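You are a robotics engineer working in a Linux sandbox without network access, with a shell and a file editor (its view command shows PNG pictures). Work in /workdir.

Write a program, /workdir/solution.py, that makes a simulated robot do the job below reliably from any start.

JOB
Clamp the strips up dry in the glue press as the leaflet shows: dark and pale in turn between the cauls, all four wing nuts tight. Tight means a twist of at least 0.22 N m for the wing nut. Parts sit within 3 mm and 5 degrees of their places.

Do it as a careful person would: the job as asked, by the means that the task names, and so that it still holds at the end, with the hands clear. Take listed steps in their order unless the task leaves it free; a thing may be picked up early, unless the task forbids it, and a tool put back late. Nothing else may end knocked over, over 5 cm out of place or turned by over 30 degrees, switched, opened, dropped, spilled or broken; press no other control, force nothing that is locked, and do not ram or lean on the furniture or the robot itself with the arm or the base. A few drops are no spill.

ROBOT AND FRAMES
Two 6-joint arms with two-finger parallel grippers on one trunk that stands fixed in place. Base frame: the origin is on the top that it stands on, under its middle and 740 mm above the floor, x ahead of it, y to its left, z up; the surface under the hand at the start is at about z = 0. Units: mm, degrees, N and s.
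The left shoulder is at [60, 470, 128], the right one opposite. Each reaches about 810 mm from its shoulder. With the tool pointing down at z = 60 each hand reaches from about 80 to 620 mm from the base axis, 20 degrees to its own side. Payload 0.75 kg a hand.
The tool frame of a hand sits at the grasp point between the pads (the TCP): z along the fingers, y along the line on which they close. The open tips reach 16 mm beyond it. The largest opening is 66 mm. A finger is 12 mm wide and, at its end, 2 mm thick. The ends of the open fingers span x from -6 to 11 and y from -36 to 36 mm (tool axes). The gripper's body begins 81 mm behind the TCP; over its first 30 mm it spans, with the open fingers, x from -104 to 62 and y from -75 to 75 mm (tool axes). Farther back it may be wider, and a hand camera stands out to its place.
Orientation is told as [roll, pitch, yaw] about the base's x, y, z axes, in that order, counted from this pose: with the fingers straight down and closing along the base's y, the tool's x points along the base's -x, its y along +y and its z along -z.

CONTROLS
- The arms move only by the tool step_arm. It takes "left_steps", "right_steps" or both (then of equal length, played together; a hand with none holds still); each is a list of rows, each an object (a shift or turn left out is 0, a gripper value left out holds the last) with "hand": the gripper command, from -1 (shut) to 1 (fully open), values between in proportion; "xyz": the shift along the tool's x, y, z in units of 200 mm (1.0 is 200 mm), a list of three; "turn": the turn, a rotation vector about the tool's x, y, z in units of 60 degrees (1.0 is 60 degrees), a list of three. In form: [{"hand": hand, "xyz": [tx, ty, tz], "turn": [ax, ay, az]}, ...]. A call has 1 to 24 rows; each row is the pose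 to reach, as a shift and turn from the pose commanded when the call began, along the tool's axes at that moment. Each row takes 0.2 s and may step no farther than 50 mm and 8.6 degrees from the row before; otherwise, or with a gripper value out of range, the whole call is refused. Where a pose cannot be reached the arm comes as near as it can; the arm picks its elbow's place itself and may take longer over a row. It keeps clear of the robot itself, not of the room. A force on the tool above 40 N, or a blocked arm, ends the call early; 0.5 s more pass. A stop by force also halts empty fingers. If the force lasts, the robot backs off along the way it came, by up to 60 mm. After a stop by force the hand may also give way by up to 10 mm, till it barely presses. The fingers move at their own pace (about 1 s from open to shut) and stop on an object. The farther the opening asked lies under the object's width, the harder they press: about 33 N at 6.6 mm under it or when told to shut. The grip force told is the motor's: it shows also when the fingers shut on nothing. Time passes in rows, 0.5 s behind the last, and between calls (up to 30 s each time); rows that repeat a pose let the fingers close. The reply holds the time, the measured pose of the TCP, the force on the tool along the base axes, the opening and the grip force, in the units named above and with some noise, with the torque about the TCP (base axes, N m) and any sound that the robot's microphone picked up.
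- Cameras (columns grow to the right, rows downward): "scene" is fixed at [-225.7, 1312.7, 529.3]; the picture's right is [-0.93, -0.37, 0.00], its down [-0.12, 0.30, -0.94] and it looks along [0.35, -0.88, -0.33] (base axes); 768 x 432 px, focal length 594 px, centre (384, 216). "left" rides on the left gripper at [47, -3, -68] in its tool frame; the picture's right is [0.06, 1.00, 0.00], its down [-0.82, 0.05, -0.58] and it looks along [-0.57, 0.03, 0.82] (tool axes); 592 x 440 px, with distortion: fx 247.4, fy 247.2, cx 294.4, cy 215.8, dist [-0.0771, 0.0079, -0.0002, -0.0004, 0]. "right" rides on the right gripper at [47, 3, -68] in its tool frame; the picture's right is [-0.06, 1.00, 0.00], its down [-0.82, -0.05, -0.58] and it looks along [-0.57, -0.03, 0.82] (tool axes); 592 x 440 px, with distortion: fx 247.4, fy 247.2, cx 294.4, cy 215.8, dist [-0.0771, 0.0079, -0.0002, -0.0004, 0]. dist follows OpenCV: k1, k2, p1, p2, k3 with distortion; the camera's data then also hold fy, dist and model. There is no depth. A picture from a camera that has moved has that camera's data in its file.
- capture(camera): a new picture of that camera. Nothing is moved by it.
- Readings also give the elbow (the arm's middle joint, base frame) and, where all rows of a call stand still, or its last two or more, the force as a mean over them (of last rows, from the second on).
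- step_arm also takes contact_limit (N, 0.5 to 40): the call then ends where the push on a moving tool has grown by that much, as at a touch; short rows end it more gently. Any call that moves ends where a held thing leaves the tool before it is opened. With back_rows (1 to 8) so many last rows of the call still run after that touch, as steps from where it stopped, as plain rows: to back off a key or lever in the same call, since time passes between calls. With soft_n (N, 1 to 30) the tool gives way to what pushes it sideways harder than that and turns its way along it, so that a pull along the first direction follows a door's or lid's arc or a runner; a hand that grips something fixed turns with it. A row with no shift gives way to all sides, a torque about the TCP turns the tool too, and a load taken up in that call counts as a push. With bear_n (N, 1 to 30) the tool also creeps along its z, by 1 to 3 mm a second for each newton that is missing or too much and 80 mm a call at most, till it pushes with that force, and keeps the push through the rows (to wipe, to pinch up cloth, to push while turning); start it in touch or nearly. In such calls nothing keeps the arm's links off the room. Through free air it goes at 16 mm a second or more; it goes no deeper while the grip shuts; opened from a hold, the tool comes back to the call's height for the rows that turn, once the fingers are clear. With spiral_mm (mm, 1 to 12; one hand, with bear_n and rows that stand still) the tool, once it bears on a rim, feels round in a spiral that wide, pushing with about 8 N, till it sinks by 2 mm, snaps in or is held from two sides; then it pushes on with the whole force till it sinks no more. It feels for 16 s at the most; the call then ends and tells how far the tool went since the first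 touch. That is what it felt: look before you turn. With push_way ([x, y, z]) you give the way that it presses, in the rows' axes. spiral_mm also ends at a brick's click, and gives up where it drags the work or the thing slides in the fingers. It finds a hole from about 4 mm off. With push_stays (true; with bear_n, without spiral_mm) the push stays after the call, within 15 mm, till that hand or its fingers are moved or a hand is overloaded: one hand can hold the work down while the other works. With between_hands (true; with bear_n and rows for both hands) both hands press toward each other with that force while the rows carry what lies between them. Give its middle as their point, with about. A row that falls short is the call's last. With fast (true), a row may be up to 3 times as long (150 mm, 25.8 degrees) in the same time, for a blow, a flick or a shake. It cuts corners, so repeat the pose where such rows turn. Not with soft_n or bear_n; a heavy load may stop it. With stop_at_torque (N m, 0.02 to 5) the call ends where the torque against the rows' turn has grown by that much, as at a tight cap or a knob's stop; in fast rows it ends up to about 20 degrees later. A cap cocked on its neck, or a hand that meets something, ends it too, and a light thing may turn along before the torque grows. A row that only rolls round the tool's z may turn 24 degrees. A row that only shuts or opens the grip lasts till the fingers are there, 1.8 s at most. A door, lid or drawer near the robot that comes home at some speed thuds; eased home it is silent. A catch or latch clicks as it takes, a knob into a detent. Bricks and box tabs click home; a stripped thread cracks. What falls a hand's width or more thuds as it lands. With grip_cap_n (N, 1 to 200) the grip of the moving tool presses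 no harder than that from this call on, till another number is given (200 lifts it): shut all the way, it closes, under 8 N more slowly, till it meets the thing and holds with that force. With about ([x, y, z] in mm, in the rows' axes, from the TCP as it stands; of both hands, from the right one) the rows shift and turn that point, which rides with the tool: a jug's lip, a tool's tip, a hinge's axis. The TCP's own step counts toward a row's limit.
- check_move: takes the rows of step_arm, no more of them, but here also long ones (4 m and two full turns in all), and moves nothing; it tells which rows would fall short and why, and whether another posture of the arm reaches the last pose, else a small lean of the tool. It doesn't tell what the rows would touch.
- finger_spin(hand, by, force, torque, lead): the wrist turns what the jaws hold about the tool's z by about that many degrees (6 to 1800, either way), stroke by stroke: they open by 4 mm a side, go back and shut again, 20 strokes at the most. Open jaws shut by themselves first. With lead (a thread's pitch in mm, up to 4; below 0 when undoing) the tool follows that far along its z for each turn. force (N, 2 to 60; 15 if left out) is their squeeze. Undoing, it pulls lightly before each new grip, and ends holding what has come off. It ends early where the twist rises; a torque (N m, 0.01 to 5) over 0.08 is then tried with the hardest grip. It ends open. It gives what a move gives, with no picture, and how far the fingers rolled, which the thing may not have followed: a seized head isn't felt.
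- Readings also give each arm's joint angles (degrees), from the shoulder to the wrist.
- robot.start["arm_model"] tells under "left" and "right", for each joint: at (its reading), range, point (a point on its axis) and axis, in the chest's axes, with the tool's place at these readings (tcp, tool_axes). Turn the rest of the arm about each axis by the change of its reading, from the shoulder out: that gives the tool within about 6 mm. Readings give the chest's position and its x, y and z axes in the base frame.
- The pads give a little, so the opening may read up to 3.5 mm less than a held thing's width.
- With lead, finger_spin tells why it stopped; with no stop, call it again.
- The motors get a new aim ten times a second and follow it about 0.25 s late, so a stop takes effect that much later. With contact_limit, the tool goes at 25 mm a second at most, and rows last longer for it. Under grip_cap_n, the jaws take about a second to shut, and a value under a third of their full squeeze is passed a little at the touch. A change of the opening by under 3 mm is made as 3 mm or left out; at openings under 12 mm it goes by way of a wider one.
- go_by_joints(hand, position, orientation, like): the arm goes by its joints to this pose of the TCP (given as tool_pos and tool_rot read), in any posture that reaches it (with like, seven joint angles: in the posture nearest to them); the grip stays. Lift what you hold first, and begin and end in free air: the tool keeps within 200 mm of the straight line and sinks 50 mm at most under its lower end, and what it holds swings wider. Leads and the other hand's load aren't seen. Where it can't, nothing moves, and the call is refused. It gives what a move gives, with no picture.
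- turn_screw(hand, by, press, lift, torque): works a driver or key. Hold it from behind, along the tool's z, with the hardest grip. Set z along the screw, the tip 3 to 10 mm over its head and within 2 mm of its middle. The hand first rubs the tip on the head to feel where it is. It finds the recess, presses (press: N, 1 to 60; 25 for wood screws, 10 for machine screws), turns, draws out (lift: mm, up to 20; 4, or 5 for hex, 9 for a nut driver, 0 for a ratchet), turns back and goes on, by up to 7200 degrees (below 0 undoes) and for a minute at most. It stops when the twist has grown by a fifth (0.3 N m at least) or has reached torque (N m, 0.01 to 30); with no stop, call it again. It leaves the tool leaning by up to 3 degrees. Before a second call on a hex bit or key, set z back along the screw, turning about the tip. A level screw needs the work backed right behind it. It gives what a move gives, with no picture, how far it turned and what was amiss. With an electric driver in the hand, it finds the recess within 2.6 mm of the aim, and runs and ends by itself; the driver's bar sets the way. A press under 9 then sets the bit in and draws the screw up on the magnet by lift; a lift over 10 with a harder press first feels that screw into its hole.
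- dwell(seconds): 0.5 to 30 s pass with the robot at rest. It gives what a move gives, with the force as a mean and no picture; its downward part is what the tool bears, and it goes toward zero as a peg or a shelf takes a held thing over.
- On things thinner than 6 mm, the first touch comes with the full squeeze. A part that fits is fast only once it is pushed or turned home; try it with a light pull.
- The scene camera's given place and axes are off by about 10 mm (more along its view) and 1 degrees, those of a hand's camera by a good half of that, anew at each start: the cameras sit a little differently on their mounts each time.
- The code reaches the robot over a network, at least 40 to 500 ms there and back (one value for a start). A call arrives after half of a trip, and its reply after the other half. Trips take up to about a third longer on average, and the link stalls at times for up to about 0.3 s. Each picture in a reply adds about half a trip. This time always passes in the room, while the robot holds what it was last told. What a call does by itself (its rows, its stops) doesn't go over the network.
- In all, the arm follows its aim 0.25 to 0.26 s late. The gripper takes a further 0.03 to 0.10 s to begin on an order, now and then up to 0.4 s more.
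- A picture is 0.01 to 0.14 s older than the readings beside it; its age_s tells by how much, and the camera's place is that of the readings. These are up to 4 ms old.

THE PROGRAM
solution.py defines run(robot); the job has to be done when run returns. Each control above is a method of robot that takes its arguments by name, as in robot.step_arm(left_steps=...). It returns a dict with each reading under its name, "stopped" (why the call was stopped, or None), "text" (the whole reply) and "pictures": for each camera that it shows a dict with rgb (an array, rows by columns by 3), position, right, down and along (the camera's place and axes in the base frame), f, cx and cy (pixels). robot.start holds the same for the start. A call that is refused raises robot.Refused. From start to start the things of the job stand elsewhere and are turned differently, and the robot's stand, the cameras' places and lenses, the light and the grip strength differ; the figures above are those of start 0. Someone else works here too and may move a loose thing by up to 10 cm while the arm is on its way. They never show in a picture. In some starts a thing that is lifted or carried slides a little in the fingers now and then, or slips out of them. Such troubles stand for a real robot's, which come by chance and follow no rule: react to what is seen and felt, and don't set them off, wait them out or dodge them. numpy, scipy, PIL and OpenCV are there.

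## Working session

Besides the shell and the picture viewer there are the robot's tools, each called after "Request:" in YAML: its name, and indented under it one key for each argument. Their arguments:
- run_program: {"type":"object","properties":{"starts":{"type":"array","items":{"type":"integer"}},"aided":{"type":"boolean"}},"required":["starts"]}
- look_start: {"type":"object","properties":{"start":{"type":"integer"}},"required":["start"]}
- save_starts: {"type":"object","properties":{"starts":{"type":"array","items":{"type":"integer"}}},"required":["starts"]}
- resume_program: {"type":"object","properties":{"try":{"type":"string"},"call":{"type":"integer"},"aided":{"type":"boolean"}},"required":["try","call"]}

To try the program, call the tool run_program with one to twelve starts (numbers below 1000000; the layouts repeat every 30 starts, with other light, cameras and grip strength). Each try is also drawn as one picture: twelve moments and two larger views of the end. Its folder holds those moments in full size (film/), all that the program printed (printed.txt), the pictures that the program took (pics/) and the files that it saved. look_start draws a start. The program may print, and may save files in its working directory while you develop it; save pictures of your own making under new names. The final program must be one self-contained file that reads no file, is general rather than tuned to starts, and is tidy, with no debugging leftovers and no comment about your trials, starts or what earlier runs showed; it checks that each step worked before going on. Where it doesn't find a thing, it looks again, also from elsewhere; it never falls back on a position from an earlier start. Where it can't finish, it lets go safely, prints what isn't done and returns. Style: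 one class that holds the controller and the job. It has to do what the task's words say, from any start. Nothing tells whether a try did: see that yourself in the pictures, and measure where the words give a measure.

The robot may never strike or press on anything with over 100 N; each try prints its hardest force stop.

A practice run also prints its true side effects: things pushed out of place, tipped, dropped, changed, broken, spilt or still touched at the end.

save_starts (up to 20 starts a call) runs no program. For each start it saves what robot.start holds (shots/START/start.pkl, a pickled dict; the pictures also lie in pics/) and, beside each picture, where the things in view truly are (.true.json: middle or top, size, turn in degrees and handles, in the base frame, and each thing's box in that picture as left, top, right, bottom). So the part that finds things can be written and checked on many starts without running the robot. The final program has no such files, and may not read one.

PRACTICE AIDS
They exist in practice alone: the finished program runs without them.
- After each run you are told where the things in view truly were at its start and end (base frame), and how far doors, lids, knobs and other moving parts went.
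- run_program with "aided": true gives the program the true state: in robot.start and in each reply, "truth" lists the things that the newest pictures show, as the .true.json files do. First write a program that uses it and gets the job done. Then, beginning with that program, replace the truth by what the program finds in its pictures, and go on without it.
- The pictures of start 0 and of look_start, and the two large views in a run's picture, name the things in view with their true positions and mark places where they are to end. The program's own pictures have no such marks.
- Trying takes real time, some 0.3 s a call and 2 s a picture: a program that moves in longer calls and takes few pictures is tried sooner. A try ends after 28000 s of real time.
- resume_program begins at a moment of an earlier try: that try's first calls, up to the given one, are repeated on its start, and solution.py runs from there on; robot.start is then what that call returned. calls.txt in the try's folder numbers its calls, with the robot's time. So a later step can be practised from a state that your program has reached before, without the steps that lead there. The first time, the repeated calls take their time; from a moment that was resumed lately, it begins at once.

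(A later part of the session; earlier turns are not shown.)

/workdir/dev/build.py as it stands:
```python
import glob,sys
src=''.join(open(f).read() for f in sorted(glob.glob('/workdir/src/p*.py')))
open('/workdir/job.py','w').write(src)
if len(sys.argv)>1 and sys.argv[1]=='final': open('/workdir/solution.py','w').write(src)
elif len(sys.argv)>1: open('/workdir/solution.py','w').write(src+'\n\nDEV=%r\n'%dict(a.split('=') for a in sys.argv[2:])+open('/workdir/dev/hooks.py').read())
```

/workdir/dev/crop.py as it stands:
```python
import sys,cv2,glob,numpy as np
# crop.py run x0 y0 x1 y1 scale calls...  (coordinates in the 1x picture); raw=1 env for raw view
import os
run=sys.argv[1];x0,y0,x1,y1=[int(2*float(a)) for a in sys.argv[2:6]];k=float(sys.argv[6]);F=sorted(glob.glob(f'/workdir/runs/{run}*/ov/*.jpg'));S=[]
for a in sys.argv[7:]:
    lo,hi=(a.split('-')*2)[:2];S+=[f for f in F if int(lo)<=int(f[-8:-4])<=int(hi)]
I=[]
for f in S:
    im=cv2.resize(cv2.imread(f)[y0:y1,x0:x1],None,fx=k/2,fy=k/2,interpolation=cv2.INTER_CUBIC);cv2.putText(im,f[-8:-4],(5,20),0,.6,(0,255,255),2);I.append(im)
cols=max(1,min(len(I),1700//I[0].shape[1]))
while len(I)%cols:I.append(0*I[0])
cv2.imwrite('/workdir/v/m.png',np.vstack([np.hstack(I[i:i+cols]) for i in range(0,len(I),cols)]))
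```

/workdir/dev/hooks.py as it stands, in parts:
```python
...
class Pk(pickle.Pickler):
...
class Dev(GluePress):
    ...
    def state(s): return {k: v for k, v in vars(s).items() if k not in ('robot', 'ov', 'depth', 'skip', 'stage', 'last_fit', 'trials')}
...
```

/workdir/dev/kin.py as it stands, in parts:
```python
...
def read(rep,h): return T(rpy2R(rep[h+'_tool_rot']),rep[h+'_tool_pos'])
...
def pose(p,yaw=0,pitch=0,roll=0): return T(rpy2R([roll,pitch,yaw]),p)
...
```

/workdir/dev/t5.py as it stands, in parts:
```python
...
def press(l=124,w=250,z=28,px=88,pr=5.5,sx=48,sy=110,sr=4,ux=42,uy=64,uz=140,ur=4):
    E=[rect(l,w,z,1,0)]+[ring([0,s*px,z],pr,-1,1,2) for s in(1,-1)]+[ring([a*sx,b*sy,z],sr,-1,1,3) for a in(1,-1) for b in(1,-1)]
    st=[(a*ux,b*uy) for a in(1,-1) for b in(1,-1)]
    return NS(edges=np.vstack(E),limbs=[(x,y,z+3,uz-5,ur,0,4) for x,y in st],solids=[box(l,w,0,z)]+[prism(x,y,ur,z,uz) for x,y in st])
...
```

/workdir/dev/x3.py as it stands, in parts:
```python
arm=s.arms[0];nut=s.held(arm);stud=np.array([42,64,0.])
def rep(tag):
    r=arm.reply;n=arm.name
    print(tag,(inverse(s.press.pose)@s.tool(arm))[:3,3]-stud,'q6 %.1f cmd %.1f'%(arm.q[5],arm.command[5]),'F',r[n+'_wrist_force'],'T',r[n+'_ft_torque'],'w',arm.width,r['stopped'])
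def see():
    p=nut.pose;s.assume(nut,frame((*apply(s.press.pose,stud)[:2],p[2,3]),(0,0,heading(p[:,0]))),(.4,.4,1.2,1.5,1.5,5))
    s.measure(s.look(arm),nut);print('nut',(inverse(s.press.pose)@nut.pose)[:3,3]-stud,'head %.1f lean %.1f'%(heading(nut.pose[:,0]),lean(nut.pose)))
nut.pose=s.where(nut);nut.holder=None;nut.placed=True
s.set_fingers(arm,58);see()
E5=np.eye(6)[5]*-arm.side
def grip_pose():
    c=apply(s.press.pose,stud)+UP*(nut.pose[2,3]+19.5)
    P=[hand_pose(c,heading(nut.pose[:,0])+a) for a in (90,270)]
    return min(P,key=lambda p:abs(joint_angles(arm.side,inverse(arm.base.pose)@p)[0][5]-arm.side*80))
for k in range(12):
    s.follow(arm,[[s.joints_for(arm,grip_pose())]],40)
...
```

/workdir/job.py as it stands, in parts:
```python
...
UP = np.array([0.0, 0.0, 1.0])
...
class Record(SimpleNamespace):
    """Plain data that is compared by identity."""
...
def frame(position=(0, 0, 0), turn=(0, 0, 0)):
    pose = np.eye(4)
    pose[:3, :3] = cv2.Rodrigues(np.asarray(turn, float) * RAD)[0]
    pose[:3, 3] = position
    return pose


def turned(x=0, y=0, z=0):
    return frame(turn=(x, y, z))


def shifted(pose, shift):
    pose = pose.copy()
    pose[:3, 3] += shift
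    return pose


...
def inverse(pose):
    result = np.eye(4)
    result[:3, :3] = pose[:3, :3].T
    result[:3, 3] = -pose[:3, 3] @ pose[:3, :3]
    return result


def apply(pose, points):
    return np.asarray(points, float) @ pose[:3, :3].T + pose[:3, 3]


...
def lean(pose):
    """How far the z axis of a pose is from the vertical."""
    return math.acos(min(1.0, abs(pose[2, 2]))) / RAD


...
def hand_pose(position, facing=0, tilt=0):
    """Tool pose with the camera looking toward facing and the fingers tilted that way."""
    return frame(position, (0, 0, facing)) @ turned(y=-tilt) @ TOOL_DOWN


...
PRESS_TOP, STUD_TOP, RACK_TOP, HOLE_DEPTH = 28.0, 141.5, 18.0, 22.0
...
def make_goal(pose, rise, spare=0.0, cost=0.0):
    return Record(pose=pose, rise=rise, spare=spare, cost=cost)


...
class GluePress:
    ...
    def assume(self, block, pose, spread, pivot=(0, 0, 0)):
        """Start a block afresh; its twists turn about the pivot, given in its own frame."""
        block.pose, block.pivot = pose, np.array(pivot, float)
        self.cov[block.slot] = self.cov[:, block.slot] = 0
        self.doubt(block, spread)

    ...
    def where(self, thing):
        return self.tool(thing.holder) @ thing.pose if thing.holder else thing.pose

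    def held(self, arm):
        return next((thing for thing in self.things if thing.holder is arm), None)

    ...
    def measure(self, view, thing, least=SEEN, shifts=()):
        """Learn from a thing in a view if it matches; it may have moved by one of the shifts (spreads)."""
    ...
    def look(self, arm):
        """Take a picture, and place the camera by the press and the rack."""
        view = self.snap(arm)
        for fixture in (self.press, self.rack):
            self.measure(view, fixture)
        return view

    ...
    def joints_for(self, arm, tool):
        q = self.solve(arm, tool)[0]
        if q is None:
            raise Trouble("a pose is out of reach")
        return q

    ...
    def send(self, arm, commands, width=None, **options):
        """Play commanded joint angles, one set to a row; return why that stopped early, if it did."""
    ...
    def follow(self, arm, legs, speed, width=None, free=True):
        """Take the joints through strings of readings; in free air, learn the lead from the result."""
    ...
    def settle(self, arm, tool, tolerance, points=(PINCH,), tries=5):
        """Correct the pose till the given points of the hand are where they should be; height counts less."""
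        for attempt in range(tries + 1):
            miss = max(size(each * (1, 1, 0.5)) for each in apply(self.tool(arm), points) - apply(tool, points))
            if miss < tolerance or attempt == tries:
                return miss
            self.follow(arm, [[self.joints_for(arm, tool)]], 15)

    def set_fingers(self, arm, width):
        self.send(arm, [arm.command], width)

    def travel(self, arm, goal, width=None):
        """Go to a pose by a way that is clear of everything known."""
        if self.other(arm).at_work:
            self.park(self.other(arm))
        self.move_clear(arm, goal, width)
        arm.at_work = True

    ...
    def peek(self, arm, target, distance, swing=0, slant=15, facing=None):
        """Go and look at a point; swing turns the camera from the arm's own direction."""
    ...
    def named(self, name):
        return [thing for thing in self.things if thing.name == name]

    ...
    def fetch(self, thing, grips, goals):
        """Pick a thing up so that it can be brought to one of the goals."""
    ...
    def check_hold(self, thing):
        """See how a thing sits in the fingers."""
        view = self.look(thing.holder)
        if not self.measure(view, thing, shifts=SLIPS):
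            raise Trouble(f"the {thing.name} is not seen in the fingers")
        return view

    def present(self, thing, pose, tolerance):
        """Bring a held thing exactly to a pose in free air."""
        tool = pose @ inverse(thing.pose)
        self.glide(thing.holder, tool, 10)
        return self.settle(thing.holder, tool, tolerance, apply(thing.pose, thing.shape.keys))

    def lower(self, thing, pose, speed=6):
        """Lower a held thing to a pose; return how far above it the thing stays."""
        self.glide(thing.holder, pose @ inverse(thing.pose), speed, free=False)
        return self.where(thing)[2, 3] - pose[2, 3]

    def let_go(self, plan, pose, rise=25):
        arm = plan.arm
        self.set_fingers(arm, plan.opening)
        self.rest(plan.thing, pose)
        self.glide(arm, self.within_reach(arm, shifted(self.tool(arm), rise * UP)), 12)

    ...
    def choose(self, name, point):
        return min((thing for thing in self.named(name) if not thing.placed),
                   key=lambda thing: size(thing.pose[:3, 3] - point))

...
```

Request:
resume_program:
  try: "019_start0"
  call: 539

```text
start 0: the program ran to its end; ended at 1131 s after 65 calls; force stops 0; side effects: none; picture: runs/020_start0/film.png
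truly, at the start (base frame, mm): green caul middle [263.0, 175.0, 6.0], turned 1.0 degrees; dark strip middle [328.0, 257.0, 5.0], turned 3.0 degrees; pale strip middle [304.0, -261.0, 5.0], turned 4.0 degrees; dark strip middle [298.0, 332.0, 5.0], turned 5.0 degrees; pale strip middle [288.0, -334.0, 5.0], turned 0.0 degrees; dark strip middle [359.0, 498.0, 5.0], turned -117.0 degrees; pale strip middle [293.0, -448.0, 5.0], turned -152.0 degrees; green caul middle [216.0, -178.0, 6.0], turned 4.0 degrees; cross batten middle [338.0, 69.0, 8.0], turned -83.0 degrees; cross batten middle [326.0, -71.0, 8.0], turned -87.0 degrees; guide pin middle [452.0, 140.0, 54.0], turned -89.0 degrees; guide pin middle [455.0, -140.0, 54.0], turned -89.0 degrees; wide washer middle [425.0, 93.0, 28.0], turned -89.0 degrees; wide washer middle [426.0, 31.0, 28.0], turned -89.0 degrees; wide washer middle [426.0, -31.0, 28.0], turned -89.0 degrees; wide washer middle [427.0, -93.0, 28.0], turned -89.0 degrees
truly, at the end (base frame, mm): green caul middle [243.0, 0.0, 34.0], turned -90.0 degrees; dark strip middle [244.0, 1.0, 45.0], turned -90.0 degrees; pale strip middle [243.0, 0.0, 55.0], turned 90.0 degrees; dark strip middle [244.0, 0.0, 65.0], turned -90.0 degrees; pale strip middle [244.0, 0.0, 75.0], turned 90.0 degrees; dark strip middle [244.0, 0.0, 85.0], turned 90.0 degrees; pale strip middle [243.0, -1.0, 95.0], turned -90.0 degrees; green caul middle [243.0, 1.0, 106.0], turned 90.0 degrees; cross batten middle [243.0, 64.0, 120.0], turned 1.0 degrees; cross batten middle [244.0, -63.0, 120.0], turned -1.0 degrees; guide pin middle [243.0, 88.0, 57.0], turned -57.0 degrees; wide washer middle [201.0, 64.0, 130.0], turned 29.0 degrees; wide washer middle [285.0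, 64.0, 130.0], turned -24.0 degrees; wide washer middle [202.0, -64.0, 130.0], turned -157.0 degrees; wing nut middle [285.0, 64.0, 143.0], turned 127.0 degrees; wing nut middle [475.0, 31.0, 30.0], turned 0.0 degrees
1   -0.35 154.67] q6 95.8 cmd 95.8 F [3.0, -6.1, 0.7] T [0.12, 0.12, 0.02] w 43.8 None
turned [  0.36   0.21 153.98] q6 -83.7 cmd -84.2 F [-1.5, -0.3, -1.2] T [0.07, -0.08, 0.1] w 43.8 None
   [571] settle 1 -> 0.37 (tol 1.0) [ 0.4 -0.2  1.9] [0.1 0.1 0.7]
   [572] see wing nut: ok 0.70 n176 twist [ 0.1   0.35 -0.34  0.27 -1.49 -0.12]
nut [ -0.03   0.24 135.03] head -56.6 lean 1.5
   [573] grip 43.8 force 33.1
shut [ -0.58   0.14 155.5 ] q6 96.7 cmd 97.0 F [0.0, 0.5, 2.1] T [-0.07, -0.03, -0.05] w 43.8 None
turned [ -0.15  -0.1  154.78] q6 -82.8 cmd -83.0 F [-3.9, 6.7, 0.2] T [-0.27, -0.14, 0.12] w 43.8 None
   [578] settle 1 -> 0.36 (tol 1.0) [-0.5  1.1 -0.9] [-0.  -0.3 -0.4]
   [579] see wing nut: ok 0.70 n180 twist [ 0.06  0.22 -0.14  0.32 -1.44  0.33]
nut [ -0.06   0.12 134.31] head -56.2 lean 1.5
   [580] grip 43.8 force 32.7
shut [ -0.16  -0.05 153.6 ] q6 96.6 cmd 96.8 F [4.4, -7.5, -0.1] T [0.21, 0.05, 0.0] w 43.8 None
turned [ -0.36  -0.2  152.78] q6 -83.0 cmd -83.2 F [3.9, -7.3, 0.0] T [0.46, 0.33, 0.1] w 43.8 None
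   [584] settle 0 -> 0.73 (tol 1.0) [ 0.4 -0.6  0.3]
   [585] see wing nut: ok 0.73 n177 twist [ 0.03  0.36 -0.13  0.44 -1.17  0.81]
nut [ -0.1    0.2  133.62] head -55.4 lean 1.2
   [586] grip 43.8 force 32.5
shut [ -0.62  -0.24 153.72] q6 97.0 cmd 97.1 F [-0.3, 2.9, -0.3] T [0.03, -0.06, 0.01] w 43.8 None
turned [  0.03  -0.11 152.68] q6 -82.4 cmd -82.9 F [-2.4, 1.7, 0.7] T [-0.06, 0.05, 0.09] w 43.8 None
   [590] settle 0 -> 0.73 (tol 1.0) [-0.7 -0.1 -0.5]
   [591] see wing nut: ok 0.72 n180 twist [-0.1   0.21  0.36  0.61 -0.82  0.96]
nut [ -0.2    0.12 133.37] head -54.5 lean 1.0
   [592] grip 43.8 force 32.8
shut [ -0.95  -0.4  152.43] q6 97.6 cmd 97.9 F [4.1, -7.6, -0.3] T [0.26, 0.05, -0.16] w 43.8 None
turned [  0.52   0.29 151.68] q6 -81.5 cmd -82.1 F [4.7, -8.5, -0.2] T [0.48, 0.33, 0.15] w 43.8 None
   [597] settle 1 -> 0.64 (tol 1.0) [-0.6  1.   0.7] [-0.3 -0.3  0.9]
   [598] see wing nut: ok 0.70 n178 twist [-0.05  0.37 -0.29  0.41 -0.74  0.83]
nut [ -0.17   0.21 132.52] head -53.6 lean 0.9
   [599] grip 43.8 force 33.4
shut [ -0.36  -0.04 153.04] q6 98.7 cmd 98.5 F [0.3, 0.5, 3.2] T [0.16, 0.03, 0.0] w 43.8 None
turned [ -0.39  -0.32 152.07] q6 -81.0 cmd -81.5 F [-2.6, 3.8, 0.0] T [0.26, 0.3, 0.11] w 43.8 None
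   [603] settle 0 -> 0.56 (tol 1.0) [ 0.1  0.1 -1. ]
   [604] see wing nut: ok 0.72 n182 twist [-0.02  0.18 -0.19  0.44 -1.12  0.09]
nut [ -0.13   0.09 131.76] head -53.5 lean 1.2
end: call 604 pics 11 wall 57 cpu 4
```

```bash
cd /workdir; grep -v "see .*: ok" runs/020_start0/printed.txt | cut -c1-170 | head -24
```

```text
nut [ -0.4   -0.19 137.25] head -58.0 lean 0.5
   [544] settle 1 -> 0.21 (tol 1.0) [ 0.7 -1.  -0.4] [-0.   0.  -0.4]
nut [  0.02   0.28 137.31] head -58.6 lean 1.3
   [546] grip 43.8 force 32.3
shut [ -0.81  -0.06 156.64] q6 95.2 cmd 95.4 F [8.5, -12.8, 2.6] T [0.48, 0.44, -0.09] w 43.8 None
turned [  0.21   0.11 155.98] q6 -84.4 cmd -84.6 F [7.0, -11.5, 1.3] T [0.16, -0.01, 0.11] w 43.8 None
   [550] settle 0 -> 0.57 (tol 1.0) [-0.6  0.1  0.5]
nut [  0.06   0.37 136.61] head -58.1 lean 1.3
   [552] grip 43.8 force 32.3
shut [ -1.01  -0.42 156.89] q6 94.7 cmd 94.9 F [0.9, 1.0, 0.3] T [-0.05, -0.13, -0.06] w 43.8 None
turned [  0.59   0.3  156.47] q6 -84.5 cmd -85.1 F [1.4, -2.0, -0.4] T [0.35, 0.32, 0.11] w 43.8 None
   [557] settle 1 -> 0.48 (tol 1.0) [ 1.  -0.9  1.9] [ 0.4  0.1 -0.2]
nut [ -0.04   0.24 136.23] head -57.5 lean 1.4
   [559] grip 43.8 force 32.9
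shut [ -0.12   0.31 155.06] q6 95.0 cmd 94.9 F [2.7, -4.1, 5.8] T [0.36, 0.22, -0.1] w 43.8 None
turned [ -0.32  -0.29 154.37] q6 -84.7 cmd -85.1 F [-0.5, 0.1, 2.2] T [-0.02, -0.08, 0.11] w 43.8 None
   [564] settle 1 -> 0.82 (tol 1.0) [-0.5 -0.6 -1.4] [-0.5 -0.3 -1.1]
nut [ -0.19   0.23 135.9 ] head -56.4 lean 1.1
   [566] grip 43.8 force 32.5
shut [ -1.1   -0.35 154.67] q6 95.8 cmd 95.8 F [3.0, -6.1, 0.7] T [0.12, 0.12, 0.02] w 43.8 None
turned [  0.36   0.21 153.98] q6 -83.7 cmd -84.2 F [-1.5, -0.3, -1.2] T [0.07, -0.08, 0.1] w 43.8 None
   [571] settle 1 -> 0.37 (tol 1.0) [ 0.4 -0.2  1.9] [0.1 0.1 0.7]
nut [ -0.03   0.24 135.03] head -56.6 lean 1.5
   [573] grip 43.8 force 33.1
```

```bash
cd /workdir/dev; python3 - <<'E'
s=open('x3.py').read()
s=s[:s.index('nut.pose=s.where')].replace('nut=s.held(arm)',"nut=[n for n in s.named('wing nut') if n.placed][0]")+s[s.index('E5='):s.index('for k in range(12)')]+'''
done=False
for k in range(5):
    s.follow(arm,[[s.joints_for(arm,grip_pose())]],40)
    s.settle(arm,grip_pose(),1.0,tries=2);see()
    s.set_fingers(arm,0);rep('shut');L=[]
    for a in range(30):
        c=arm.command.copy();s.send(arm,[c+E5*a for a in (3,6,6,6)]);T=arm.reply['left_ft_torque'][2];L.append(f'{arm.q[5]:.1f}/{arm.q[5]-arm.command[5]:.1f}:{T}')
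        if T>0.75:done=True;break
    print(' '.join(L))
    s.set_fingers(arm,58);nut.pose=shifted(nut.pose,-.6*UP)
    if done:break
rep('end')
'''
open('x4.py','w').write(s)
E
python3 build.py dev resume=/workdir/runs/020_start0/state_17_604.pkl exp=/workdir/dev/x4.py
```

```text
(no output)
```

Request:
resume_program:
  try: "020_start0"
  call: 604

```text
start 0: the program ran to its end; ended at 1374 s after 161 calls; force stops 0; side effects: none; picture: runs/021_start0/film.png
truly, at the start (base frame, mm): green caul middle [263.0, 175.0, 6.0], turned 1.0 degrees; dark strip middle [328.0, 257.0, 5.0], turned 3.0 degrees; pale strip middle [304.0, -261.0, 5.0], turned 4.0 degrees; dark strip middle [298.0, 332.0, 5.0], turned 5.0 degrees; pale strip middle [288.0, -334.0, 5.0], turned 0.0 degrees; dark strip middle [359.0, 498.0, 5.0], turned -117.0 degrees; pale strip middle [293.0, -448.0, 5.0], turned -152.0 degrees; green caul middle [216.0, -178.0, 6.0], turned 4.0 degrees; cross batten middle [338.0, 69.0, 8.0], turned -83.0 degrees; cross batten middle [326.0, -71.0, 8.0], turned -87.0 degrees; guide pin middle [452.0, 140.0, 54.0], turned -89.0 degrees; guide pin middle [455.0, -140.0, 54.0], turned -89.0 degrees; wide washer middle [425.0, 93.0, 28.0], turned -89.0 degrees; wide washer middle [426.0, 31.0, 28.0], turned -89.0 degrees; wide washer middle [426.0, -31.0, 28.0], turned -89.0 degrees; wide washer middle [427.0, -93.0, 28.0], turned -89.0 degrees
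truly, at the end (base frame, mm): green caul middle [243.0, 0.0, 34.0], turned -90.0 degrees; dark strip middle [243.0, 1.0, 45.0], turned -90.0 degrees; pale strip middle [242.0, 0.0, 55.0], turned 90.0 degrees; dark strip middle [243.0, 0.0, 65.0], turned -90.0 degrees; pale strip middle [243.0, 0.0, 75.0], turned 90.0 degrees; dark strip middle [243.0, 0.0, 85.0], turned 91.0 degrees; pale strip middle [242.0, -1.0, 95.0], turned -90.0 degrees; green caul middle [242.0, 1.0, 106.0], turned 90.0 degrees; cross batten middle [243.0, 65.0, 122.0], turned 0.0 degrees; cross batten middle [244.0, -63.0, 120.0], turned 0.0 degrees; wide washer middle [201.0, 64.0, 137.0], turned 29.0 degrees; wide washer middle [285.0, 65.0, 126.0], turned -27.0 degrees; wide washer middle [202.0, -65.0, 130.0], turned -156.0 degrees; wing nut middle [285.0, 64.0, 140.0], turned 169.0 degrees; wing nut middle [475.0, 31.0, 30.0], turned 0.0 degrees; wing nut middle [476.0, -31.0, 30.0], turned 0.0 degrees
 0.71]
nut [ -0.02   0.27 130.37] head -52.0 lean 1.5
   [677] grip 43.8 force 32.3
shut [ -0.55  -0.27 149.62] q6 100.3 cmd 100.5 F [5.6, -9.2, -0.5] T [0.19, 0.28, -0.02] w 43.8 None
94.9/0.4:0.1 89.0/0.5:0.12 83.2/0.6:0.12 76.8/0.3:0.11 70.8/0.3:0.15 64.7/0.2:0.1 59.0/0.5:0.1 53.0/0.5:0.11 46.7/0.2:0.1 40.7/0.2:0.13 34.7/0.2:0.09 29.1/0.6:0.13 23.2/0.7:0.14 17.2/0.7:0.13 11.1/0.6:0.13 5.3/0.8:0.14 -0.8/0.7:0.12 -6.9/0.6:0.13 -12.8/0.6:0.14 -18.7/0.8:0.14 -25.2/0.3:0.13 -30.7/0.8:0.12 -36.9/0.6:0.13 -42.8/0.7:0.15 -48.8/0.7:0.12 -54.6/0.9:0.17 -60.8/0.7:0.18 -66.8/0.7:0.11 -73.0/0.4:0.14 -78.9/0.6:0.13
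   [710] settle 0 -> 0.81 (tol 1.0) [ 0.3 -0.3 -1.4]
   [711] see wing nut: ok 0.69 n159 twist [-0.04  0.34 -0.04  0.82 -0.56  1.  ]
nut [ -0.15   0.2  129.76] head -51.0 lean 1.0
   [712] grip 43.8 force 32.7
shut [ -0.23  -0.31 148.02] q6 100.9 cmd 101.2 F [-0.9, 2.5, 1.3] T [0.02, -0.07, 0.0] w 43.8 None
   [739] !! stopped in row 3 (left hand): the held thing left the tool; the commanded pose is now the measured one | 't: 1333.2\nleft_tool_pos: [291.1, 63.8, 147.6]\nleft_tool_rot: [0.5, -0.4, -120.6]\nleft_wrist_force: [1.8, -1.6, 0.7]\nleft_ft_torque: [0.21, 0.1, -0.03]\nleft_width: 27.6\nleft_grasp_force: 32.4\nleft_joint angles: [60.3, 21.9, 0.0, 75.1, 0.0, 82.4, -60.3]\nleft_elbow: [143.2, 324.9, 383.8]\nright_tool_pos: [319.0, -468.5, 280.2]\nright'
96.0/0.7:0.16 89.8/0.5:0.11 83.5/0.2:0.11 78.1/0.8:0.17 71.6/0.3:0.13 66.1/0.9:0.13 60.0/0.8:0.14 53.7/0.5:0.16 47.8/0.5:0.16 41.5/0.2:0.13 35.5/0.3:0.13 29.6/0.3:0.18 23.9/0.7:0.16 17.7/0.5:0.15 11.9/0.7:0.16 5.7/0.5:0.19 -0.4/0.4:0.15 -6.2/0.6:0.14 -12.3/0.5:0.18 -18.1/0.7:0.18 -24.5/0.3:0.19 -30.2/0.5:0.14 -36.3/0.4:0.18 -41.4/1.4:0.65 -48.0/0.8:0.2 -54.2/0.6:0.27 -60.3/0.0:-0.03 -66.0/0.3:0.05 -72.0/0.3:0.07 -77.8/0.5:0.14
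   [747] settle 2 -> 1.36 (tol 1.0) [ 1.2 -2.6 11.8] [ 0.6 -1.9  6.5] [ 0.9 -0.7  1.2]
   [748] see wing nut: NO 0.31 n155 twist [-0.23  0.11  0.61 -0.12 -0.57  5.06]
nut [ -0.1   -0.02 129.16] head -51.0 lean 0.0
   [749] grip 16.0 force 32.8
shut [  0.36   0.28 149.05] q6 101.7 cmd 101.7 F [1.1, 0.9, 3.8] T [0.11, -0.02, -0.01] w 16.0 None
96.2/0.5:0.14 90.0/0.3:0.15 84.0/0.3:0.21 78.1/0.4:0.16 72.2/0.5:0.17 66.4/0.7:0.43 60.3/0.6:0.36 54.3/0.5:0.29 48.3/0.6:0.23 42.3/0.6:0.14 35.9/0.2:0.08 30.1/0.4:0.22 24.8/1.1:0.45 19.5/1.8:0.71 13.3/1.6:0.79
end [ -0.32  -0.54 148.19] q6 12.0 cmd 11.7 F [-0.7, 0.6, 0.4] T [-0.02, -0.09, 0.05] w 57.7 None
end: call 765 pics 5 wall 394 cpu 3
```

```bash
cd /workdir/dev
cat > x2.py <<'E'
nut=s.choose('wing nut',np.array([475,31,18.]))
def g(facing,tilt):
    tool=hand_pose((0,0,0),facing,tilt)
    return Record(tool=shifted(tool,np.array([0,0,14.5])-apply(tool,(3.5,0,7))),width=46,opening=56,play=0,cost=(tilt-25)**2/100)
seat=frame((-42,64,STUD_TOP))
goals=[make_goal(s.press.pose@seat@turned(z=a),25) for a in range(0,360,15)]
plan=s.fetch(nut,[g(f,t) for f in (90,270) for t in (20,25,30)],goals,) 
arm=plan.arm
seat=inverse(s.press.pose)@plan.goal.pose
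E=lambda z:shifted(s.press.pose@seat,z*UP)
s.travel(arm,E(20)@inverse(nut.pose));s.check_hold(nut)
s.present(nut,E(7),1.5);s.check_hold(nut);s.present(nut,E(3),.6)
def rep(tag):
    r=arm.reply;n=arm.name
    print(tag,(inverse(s.press.pose)@s.where(nut))[:3,3]-seat[:3,3],'lean %.1f'%lean(s.where(nut)),'F',r[n+'_wrist_force'],'T',r[n+'_ft_torque'],'w',arm.width,r['stopped'])
rep('above')
for z in (-2,-4,-6,-8): s.lower(nut,E(z),3);rep(f'down {z}')
s.check_hold(nut);rep('seen')
s.let_go(plan,E(-3));nut.placed=True
for v in (lambda:s.look(arm),lambda:s.peek(arm,E(5)[:3,3],110,60,50)):
    s.assume(nut,nut.pose,(.7,.7,2,4,4,4));s.measure(v(),nut);rep('free')
with open(f'state_17_{s.robot.n}.pkl','wb') as fh: Pk(fh).dump(s.state())
E
python3 build.py dev resume=/workdir/runs/017_start0/state_17_510.pkl exp=/workdir/dev/x2.py
```

```text
(no output)
```

Request:
resume_program:
  try: "017_start0"
  call: 510

```text
start 0: the program ran to its end; ended at 999 s after 31 calls; force stops 0; side effects: none; picture: runs/022_start0/film.png
truly, at the start (base frame, mm): green caul middle [263.0, 175.0, 6.0], turned 1.0 degrees; dark strip middle [328.0, 257.0, 5.0], turned 3.0 degrees; pale strip middle [304.0, -261.0, 5.0], turned 4.0 degrees; dark strip middle [298.0, 332.0, 5.0], turned 5.0 degrees; pale strip middle [288.0, -334.0, 5.0], turned 0.0 degrees; dark strip middle [359.0, 498.0, 5.0], turned -117.0 degrees; pale strip middle [293.0, -448.0, 5.0], turned -152.0 degrees; green caul middle [216.0, -178.0, 6.0], turned 4.0 degrees; cross batten middle [338.0, 69.0, 8.0], turned -83.0 degrees; cross batten middle [326.0, -71.0, 8.0], turned -87.0 degrees; guide pin middle [452.0, 140.0, 54.0], turned -89.0 degrees; guide pin middle [455.0, -140.0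, 54.0], turned -89.0 degrees; wide washer middle [425.0, 93.0, 28.0], turned -89.0 degrees; wide washer middle [426.0, 31.0, 28.0], turned -89.0 degrees; wide washer middle [426.0, -31.0, 28.0], turned -89.0 degrees; wide washer middle [427.0, -93.0, 28.0], turned -89.0 degrees
truly, at the end (base frame, mm): green caul middle [243.0, 0.0, 34.0], turned -90.0 degrees; dark strip middle [244.0, 1.0, 45.0], turned -90.0 degrees; pale strip middle [243.0, 0.0, 55.0], turned 90.0 degrees; dark strip middle [244.0, 0.0, 65.0], turned -90.0 degrees; pale strip middle [244.0, 0.0, 75.0], turned 90.0 degrees; dark strip middle [244.0, 0.0, 85.0], turned 90.0 degrees; pale strip middle [243.0, -1.0, 95.0], turned -90.0 degrees; green caul middle [243.0, 1.0, 106.0], turned 90.0 degrees; cross batten middle [243.0, 64.0, 120.0], turned 1.0 degrees; cross batten middle [244.0, -63.0, 120.0], turned -1.0 degrees; guide pin middle [243.0, 88.0, 57.0], turned -57.0 degrees; wide washer middle [201.0, 64.0, 130.0], turned 29.0 degrees; wide washer middle [285.0, 64.0, 130.0], turned -24.0 degrees; wide washer middle [202.0, -64.0, 130.0], turned -157.0 degrees; wide washer middle [285.0, -64.0, 130.0], turned 152.0 degrees; wing nut middle [475.0, 93.0, 30.0], turned 0.0 degrees
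   [510] plan wing nut: left cost 1.4 gap 4.7 fall 0.0 open 56 | at [476.  33.  40.] lean 20 q6 -50 str 566 -> at [200.  65. 164.] lean 20 q6 -4 str 426 (0.2s)
   [513] see wing nut: ok 0.60 n146 twist [-1.67 -0.96 -0.04 -0.01  0.    0.04]
   [515] see wing nut: ok 0.60 n168 twist [-0.01  0.12 -0.05 -0.01  0.    0.15]
   [516] settle 1 -> 0.60 (tol 1.2) [0.1 0.3 3.5] [ 0.6  0.1 -0.2]
   [518] settle 0 -> 0.16 (tol 0.8) [-0.1 -0.   0.3]
   [519] grip 43.8 force 32.6
   [521] see wing nut held: ok 0.65*/0.66/0.66 n185 twist [ 0.02 -0.19 -0.06 -0.92 -0.2  -0.41]
   [523] see wing nut held: ok 0.69*/0.69/0.70 n186 twist [-0.04  0.04  0.06  0.06 -0.02  0.11]
   [524] settle 0 -> 0.53 (tol 1.5) [-0.4 -0.2  0.8]
   [525] see wing nut held: ok 0.64*/0.65/0.64 n186 twist [-0.02  0.04  0.07  0.01 -0.03  0.03]
   [531] settle 5 -> 1.50 (tol 0.6) [ 0.4 -0.3 -1.5] [ 0.2  0.8 -1. ] [ 0.3  1.  -0.6] [-0.5 -0.5  1. ] [-0.7 -0.  -0.7] [-1.2  0.5 -1. ]
above [-1.32  0.53  2.01] lean 0.4 F [0.7, -6.2, -1.2] T [0.12, 0.05, 0.04] w 43.8 None
down -2 [ 1.07 -0.98  0.34] lean 0.4 F [-0.8, 0.1, 1.6] T [-0.11, -0.01, -0.03] w 43.8 None
down -4 [ 0.95 -0.54 -0.73] lean 0.3 F [1.6, -0.7, 3.5] T [0.09, 0.08, -0.09] w 43.8 None
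down -6 [-0.17 -0.43 -4.7 ] lean 0.3 F [0.1, 1.2, 5.1] T [0.13, 0.02, 0.05] w 43.8 None
down -8 [-0.17 -0.43 -4.7 ] lean 0.3 F [1.1, -1.2, 8.9] T [0.34, 0.07, 0.03] w 43.8 None
   [536] see wing nut held: ok 0.58*/0.57/0.60 n187 twist [-0.04  0.07  0.03 -0.12 -0.12  0.07]
seen [-0.31 -0.2  -4.42] lean 0.0 F [1.1, -1.2, 8.9] T [0.34, 0.07, 0.03] w 43.8 None
   [539] see wing nut: ok 0.67 n161 twist [ 0.03 -0.83 -2.08 -0.89 -1.21  0.22]
free [ 0.03 -0.76 -5.05] lean 1.5 F [1.6, 0.8, -5.0] T [-0.1, 0.01, -0.08] w 55.8 None
   [541] see wing nut: ok 0.74 n99 twist [ 0.44  0.56  0.49  0.47  1.28 -0.94]
free [ 0.45 -0.23 -4.57] lean 0.4 F [-0.2, -1.4, 3.9] T [0.14, 0.08, 0.01] w 65.8 None
end: call 541 pics 8 wall 25 cpu 5
```

```bash
cd /workdir; python3 dev/crop.py 022 190 90 400 260 2 513-560
```

```text
(no output)
```

View /workdir/v/m.png

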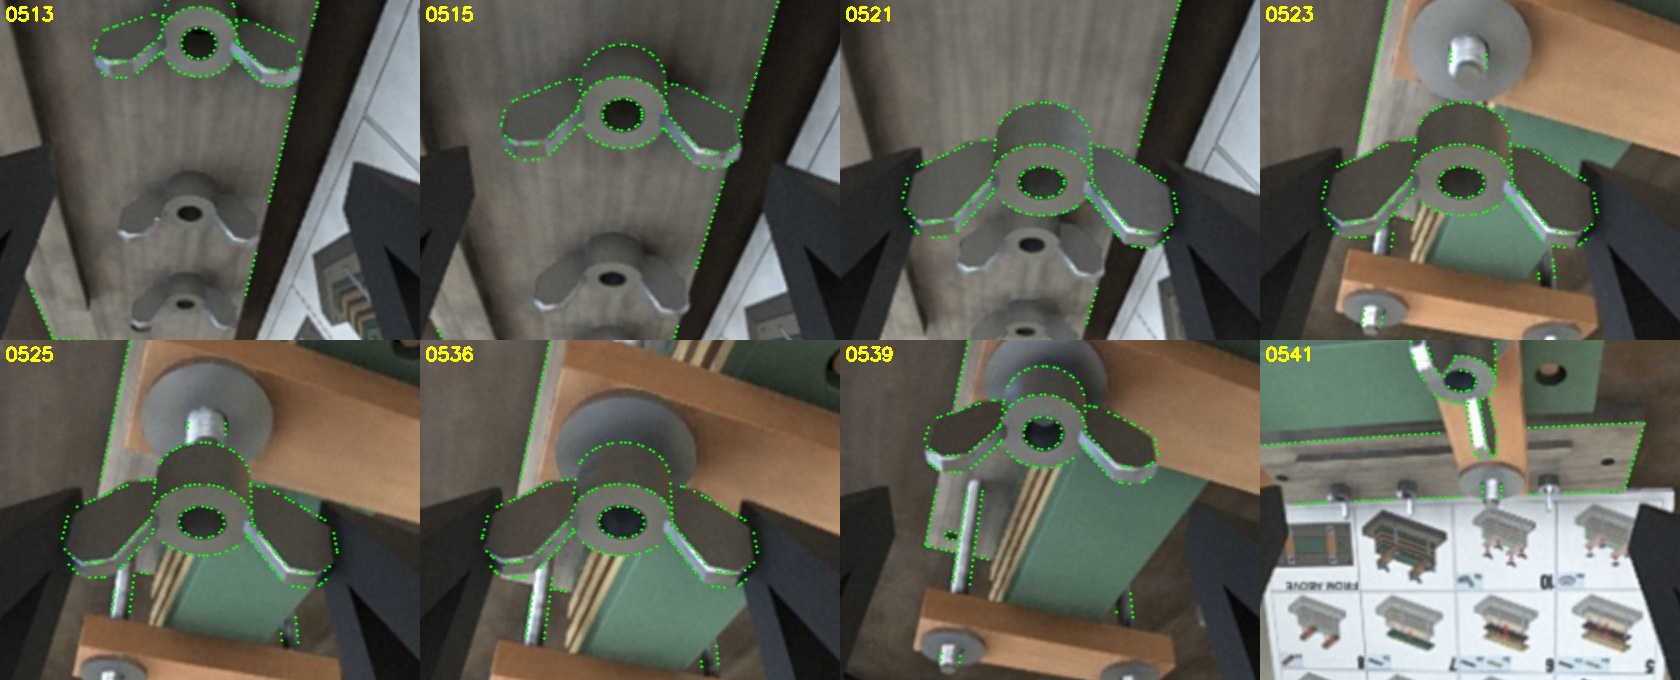

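```bash
cd /workdir; ls; ls src dev runs; wc -l src/*
```

```text
dev
job.py
pics
runs
shots
solution.py
src
start0
v
dev:
004_start0_C.pkl
004_start0_C2.pkl
004_start3_C.pkl
004_start3_C2.pkl
__pycache__
boxpose.py
build.py
cal3.py
crop.py
e1.py
ed.py
fing.pkl
hooks.py
kin.py
ld.py
mot.py
off1.py
sheet.py
t1.py
t10.py
t11.py
t12.py
t2.py
t3.py
t4.py
t5.py
t6.py
t7.py
t8.py
t9.py
vis.py
x1.py
x2.py
x3.py
x4.py

runs:
002_start1
003_start0
004_start0
004_start3
005_start3
006_start3
007_start0
008_start0
009_start0
010_start0
011_start0
012_start0
013_start0
014_start0
015_start0
016_start0
017_start0
018_start0
019_start0
020_start0
021_start0
022_start0

src:
p1_geometry.py
p2_shapes.py
p3_state.py
p4_vision.py
p5_motion.py
p6_plan.py
p7_find.py
p8_job.py
  187 src/p1_geometry.py
  188 src/p2_shapes.py
  189 src/p3_state.py
  180 src/p4_vision.py
  114 src/p5_motion.py
  139 src/p6_plan.py
  138 src/p7_find.py
  216 src/p8_job.py
 1351 total
```

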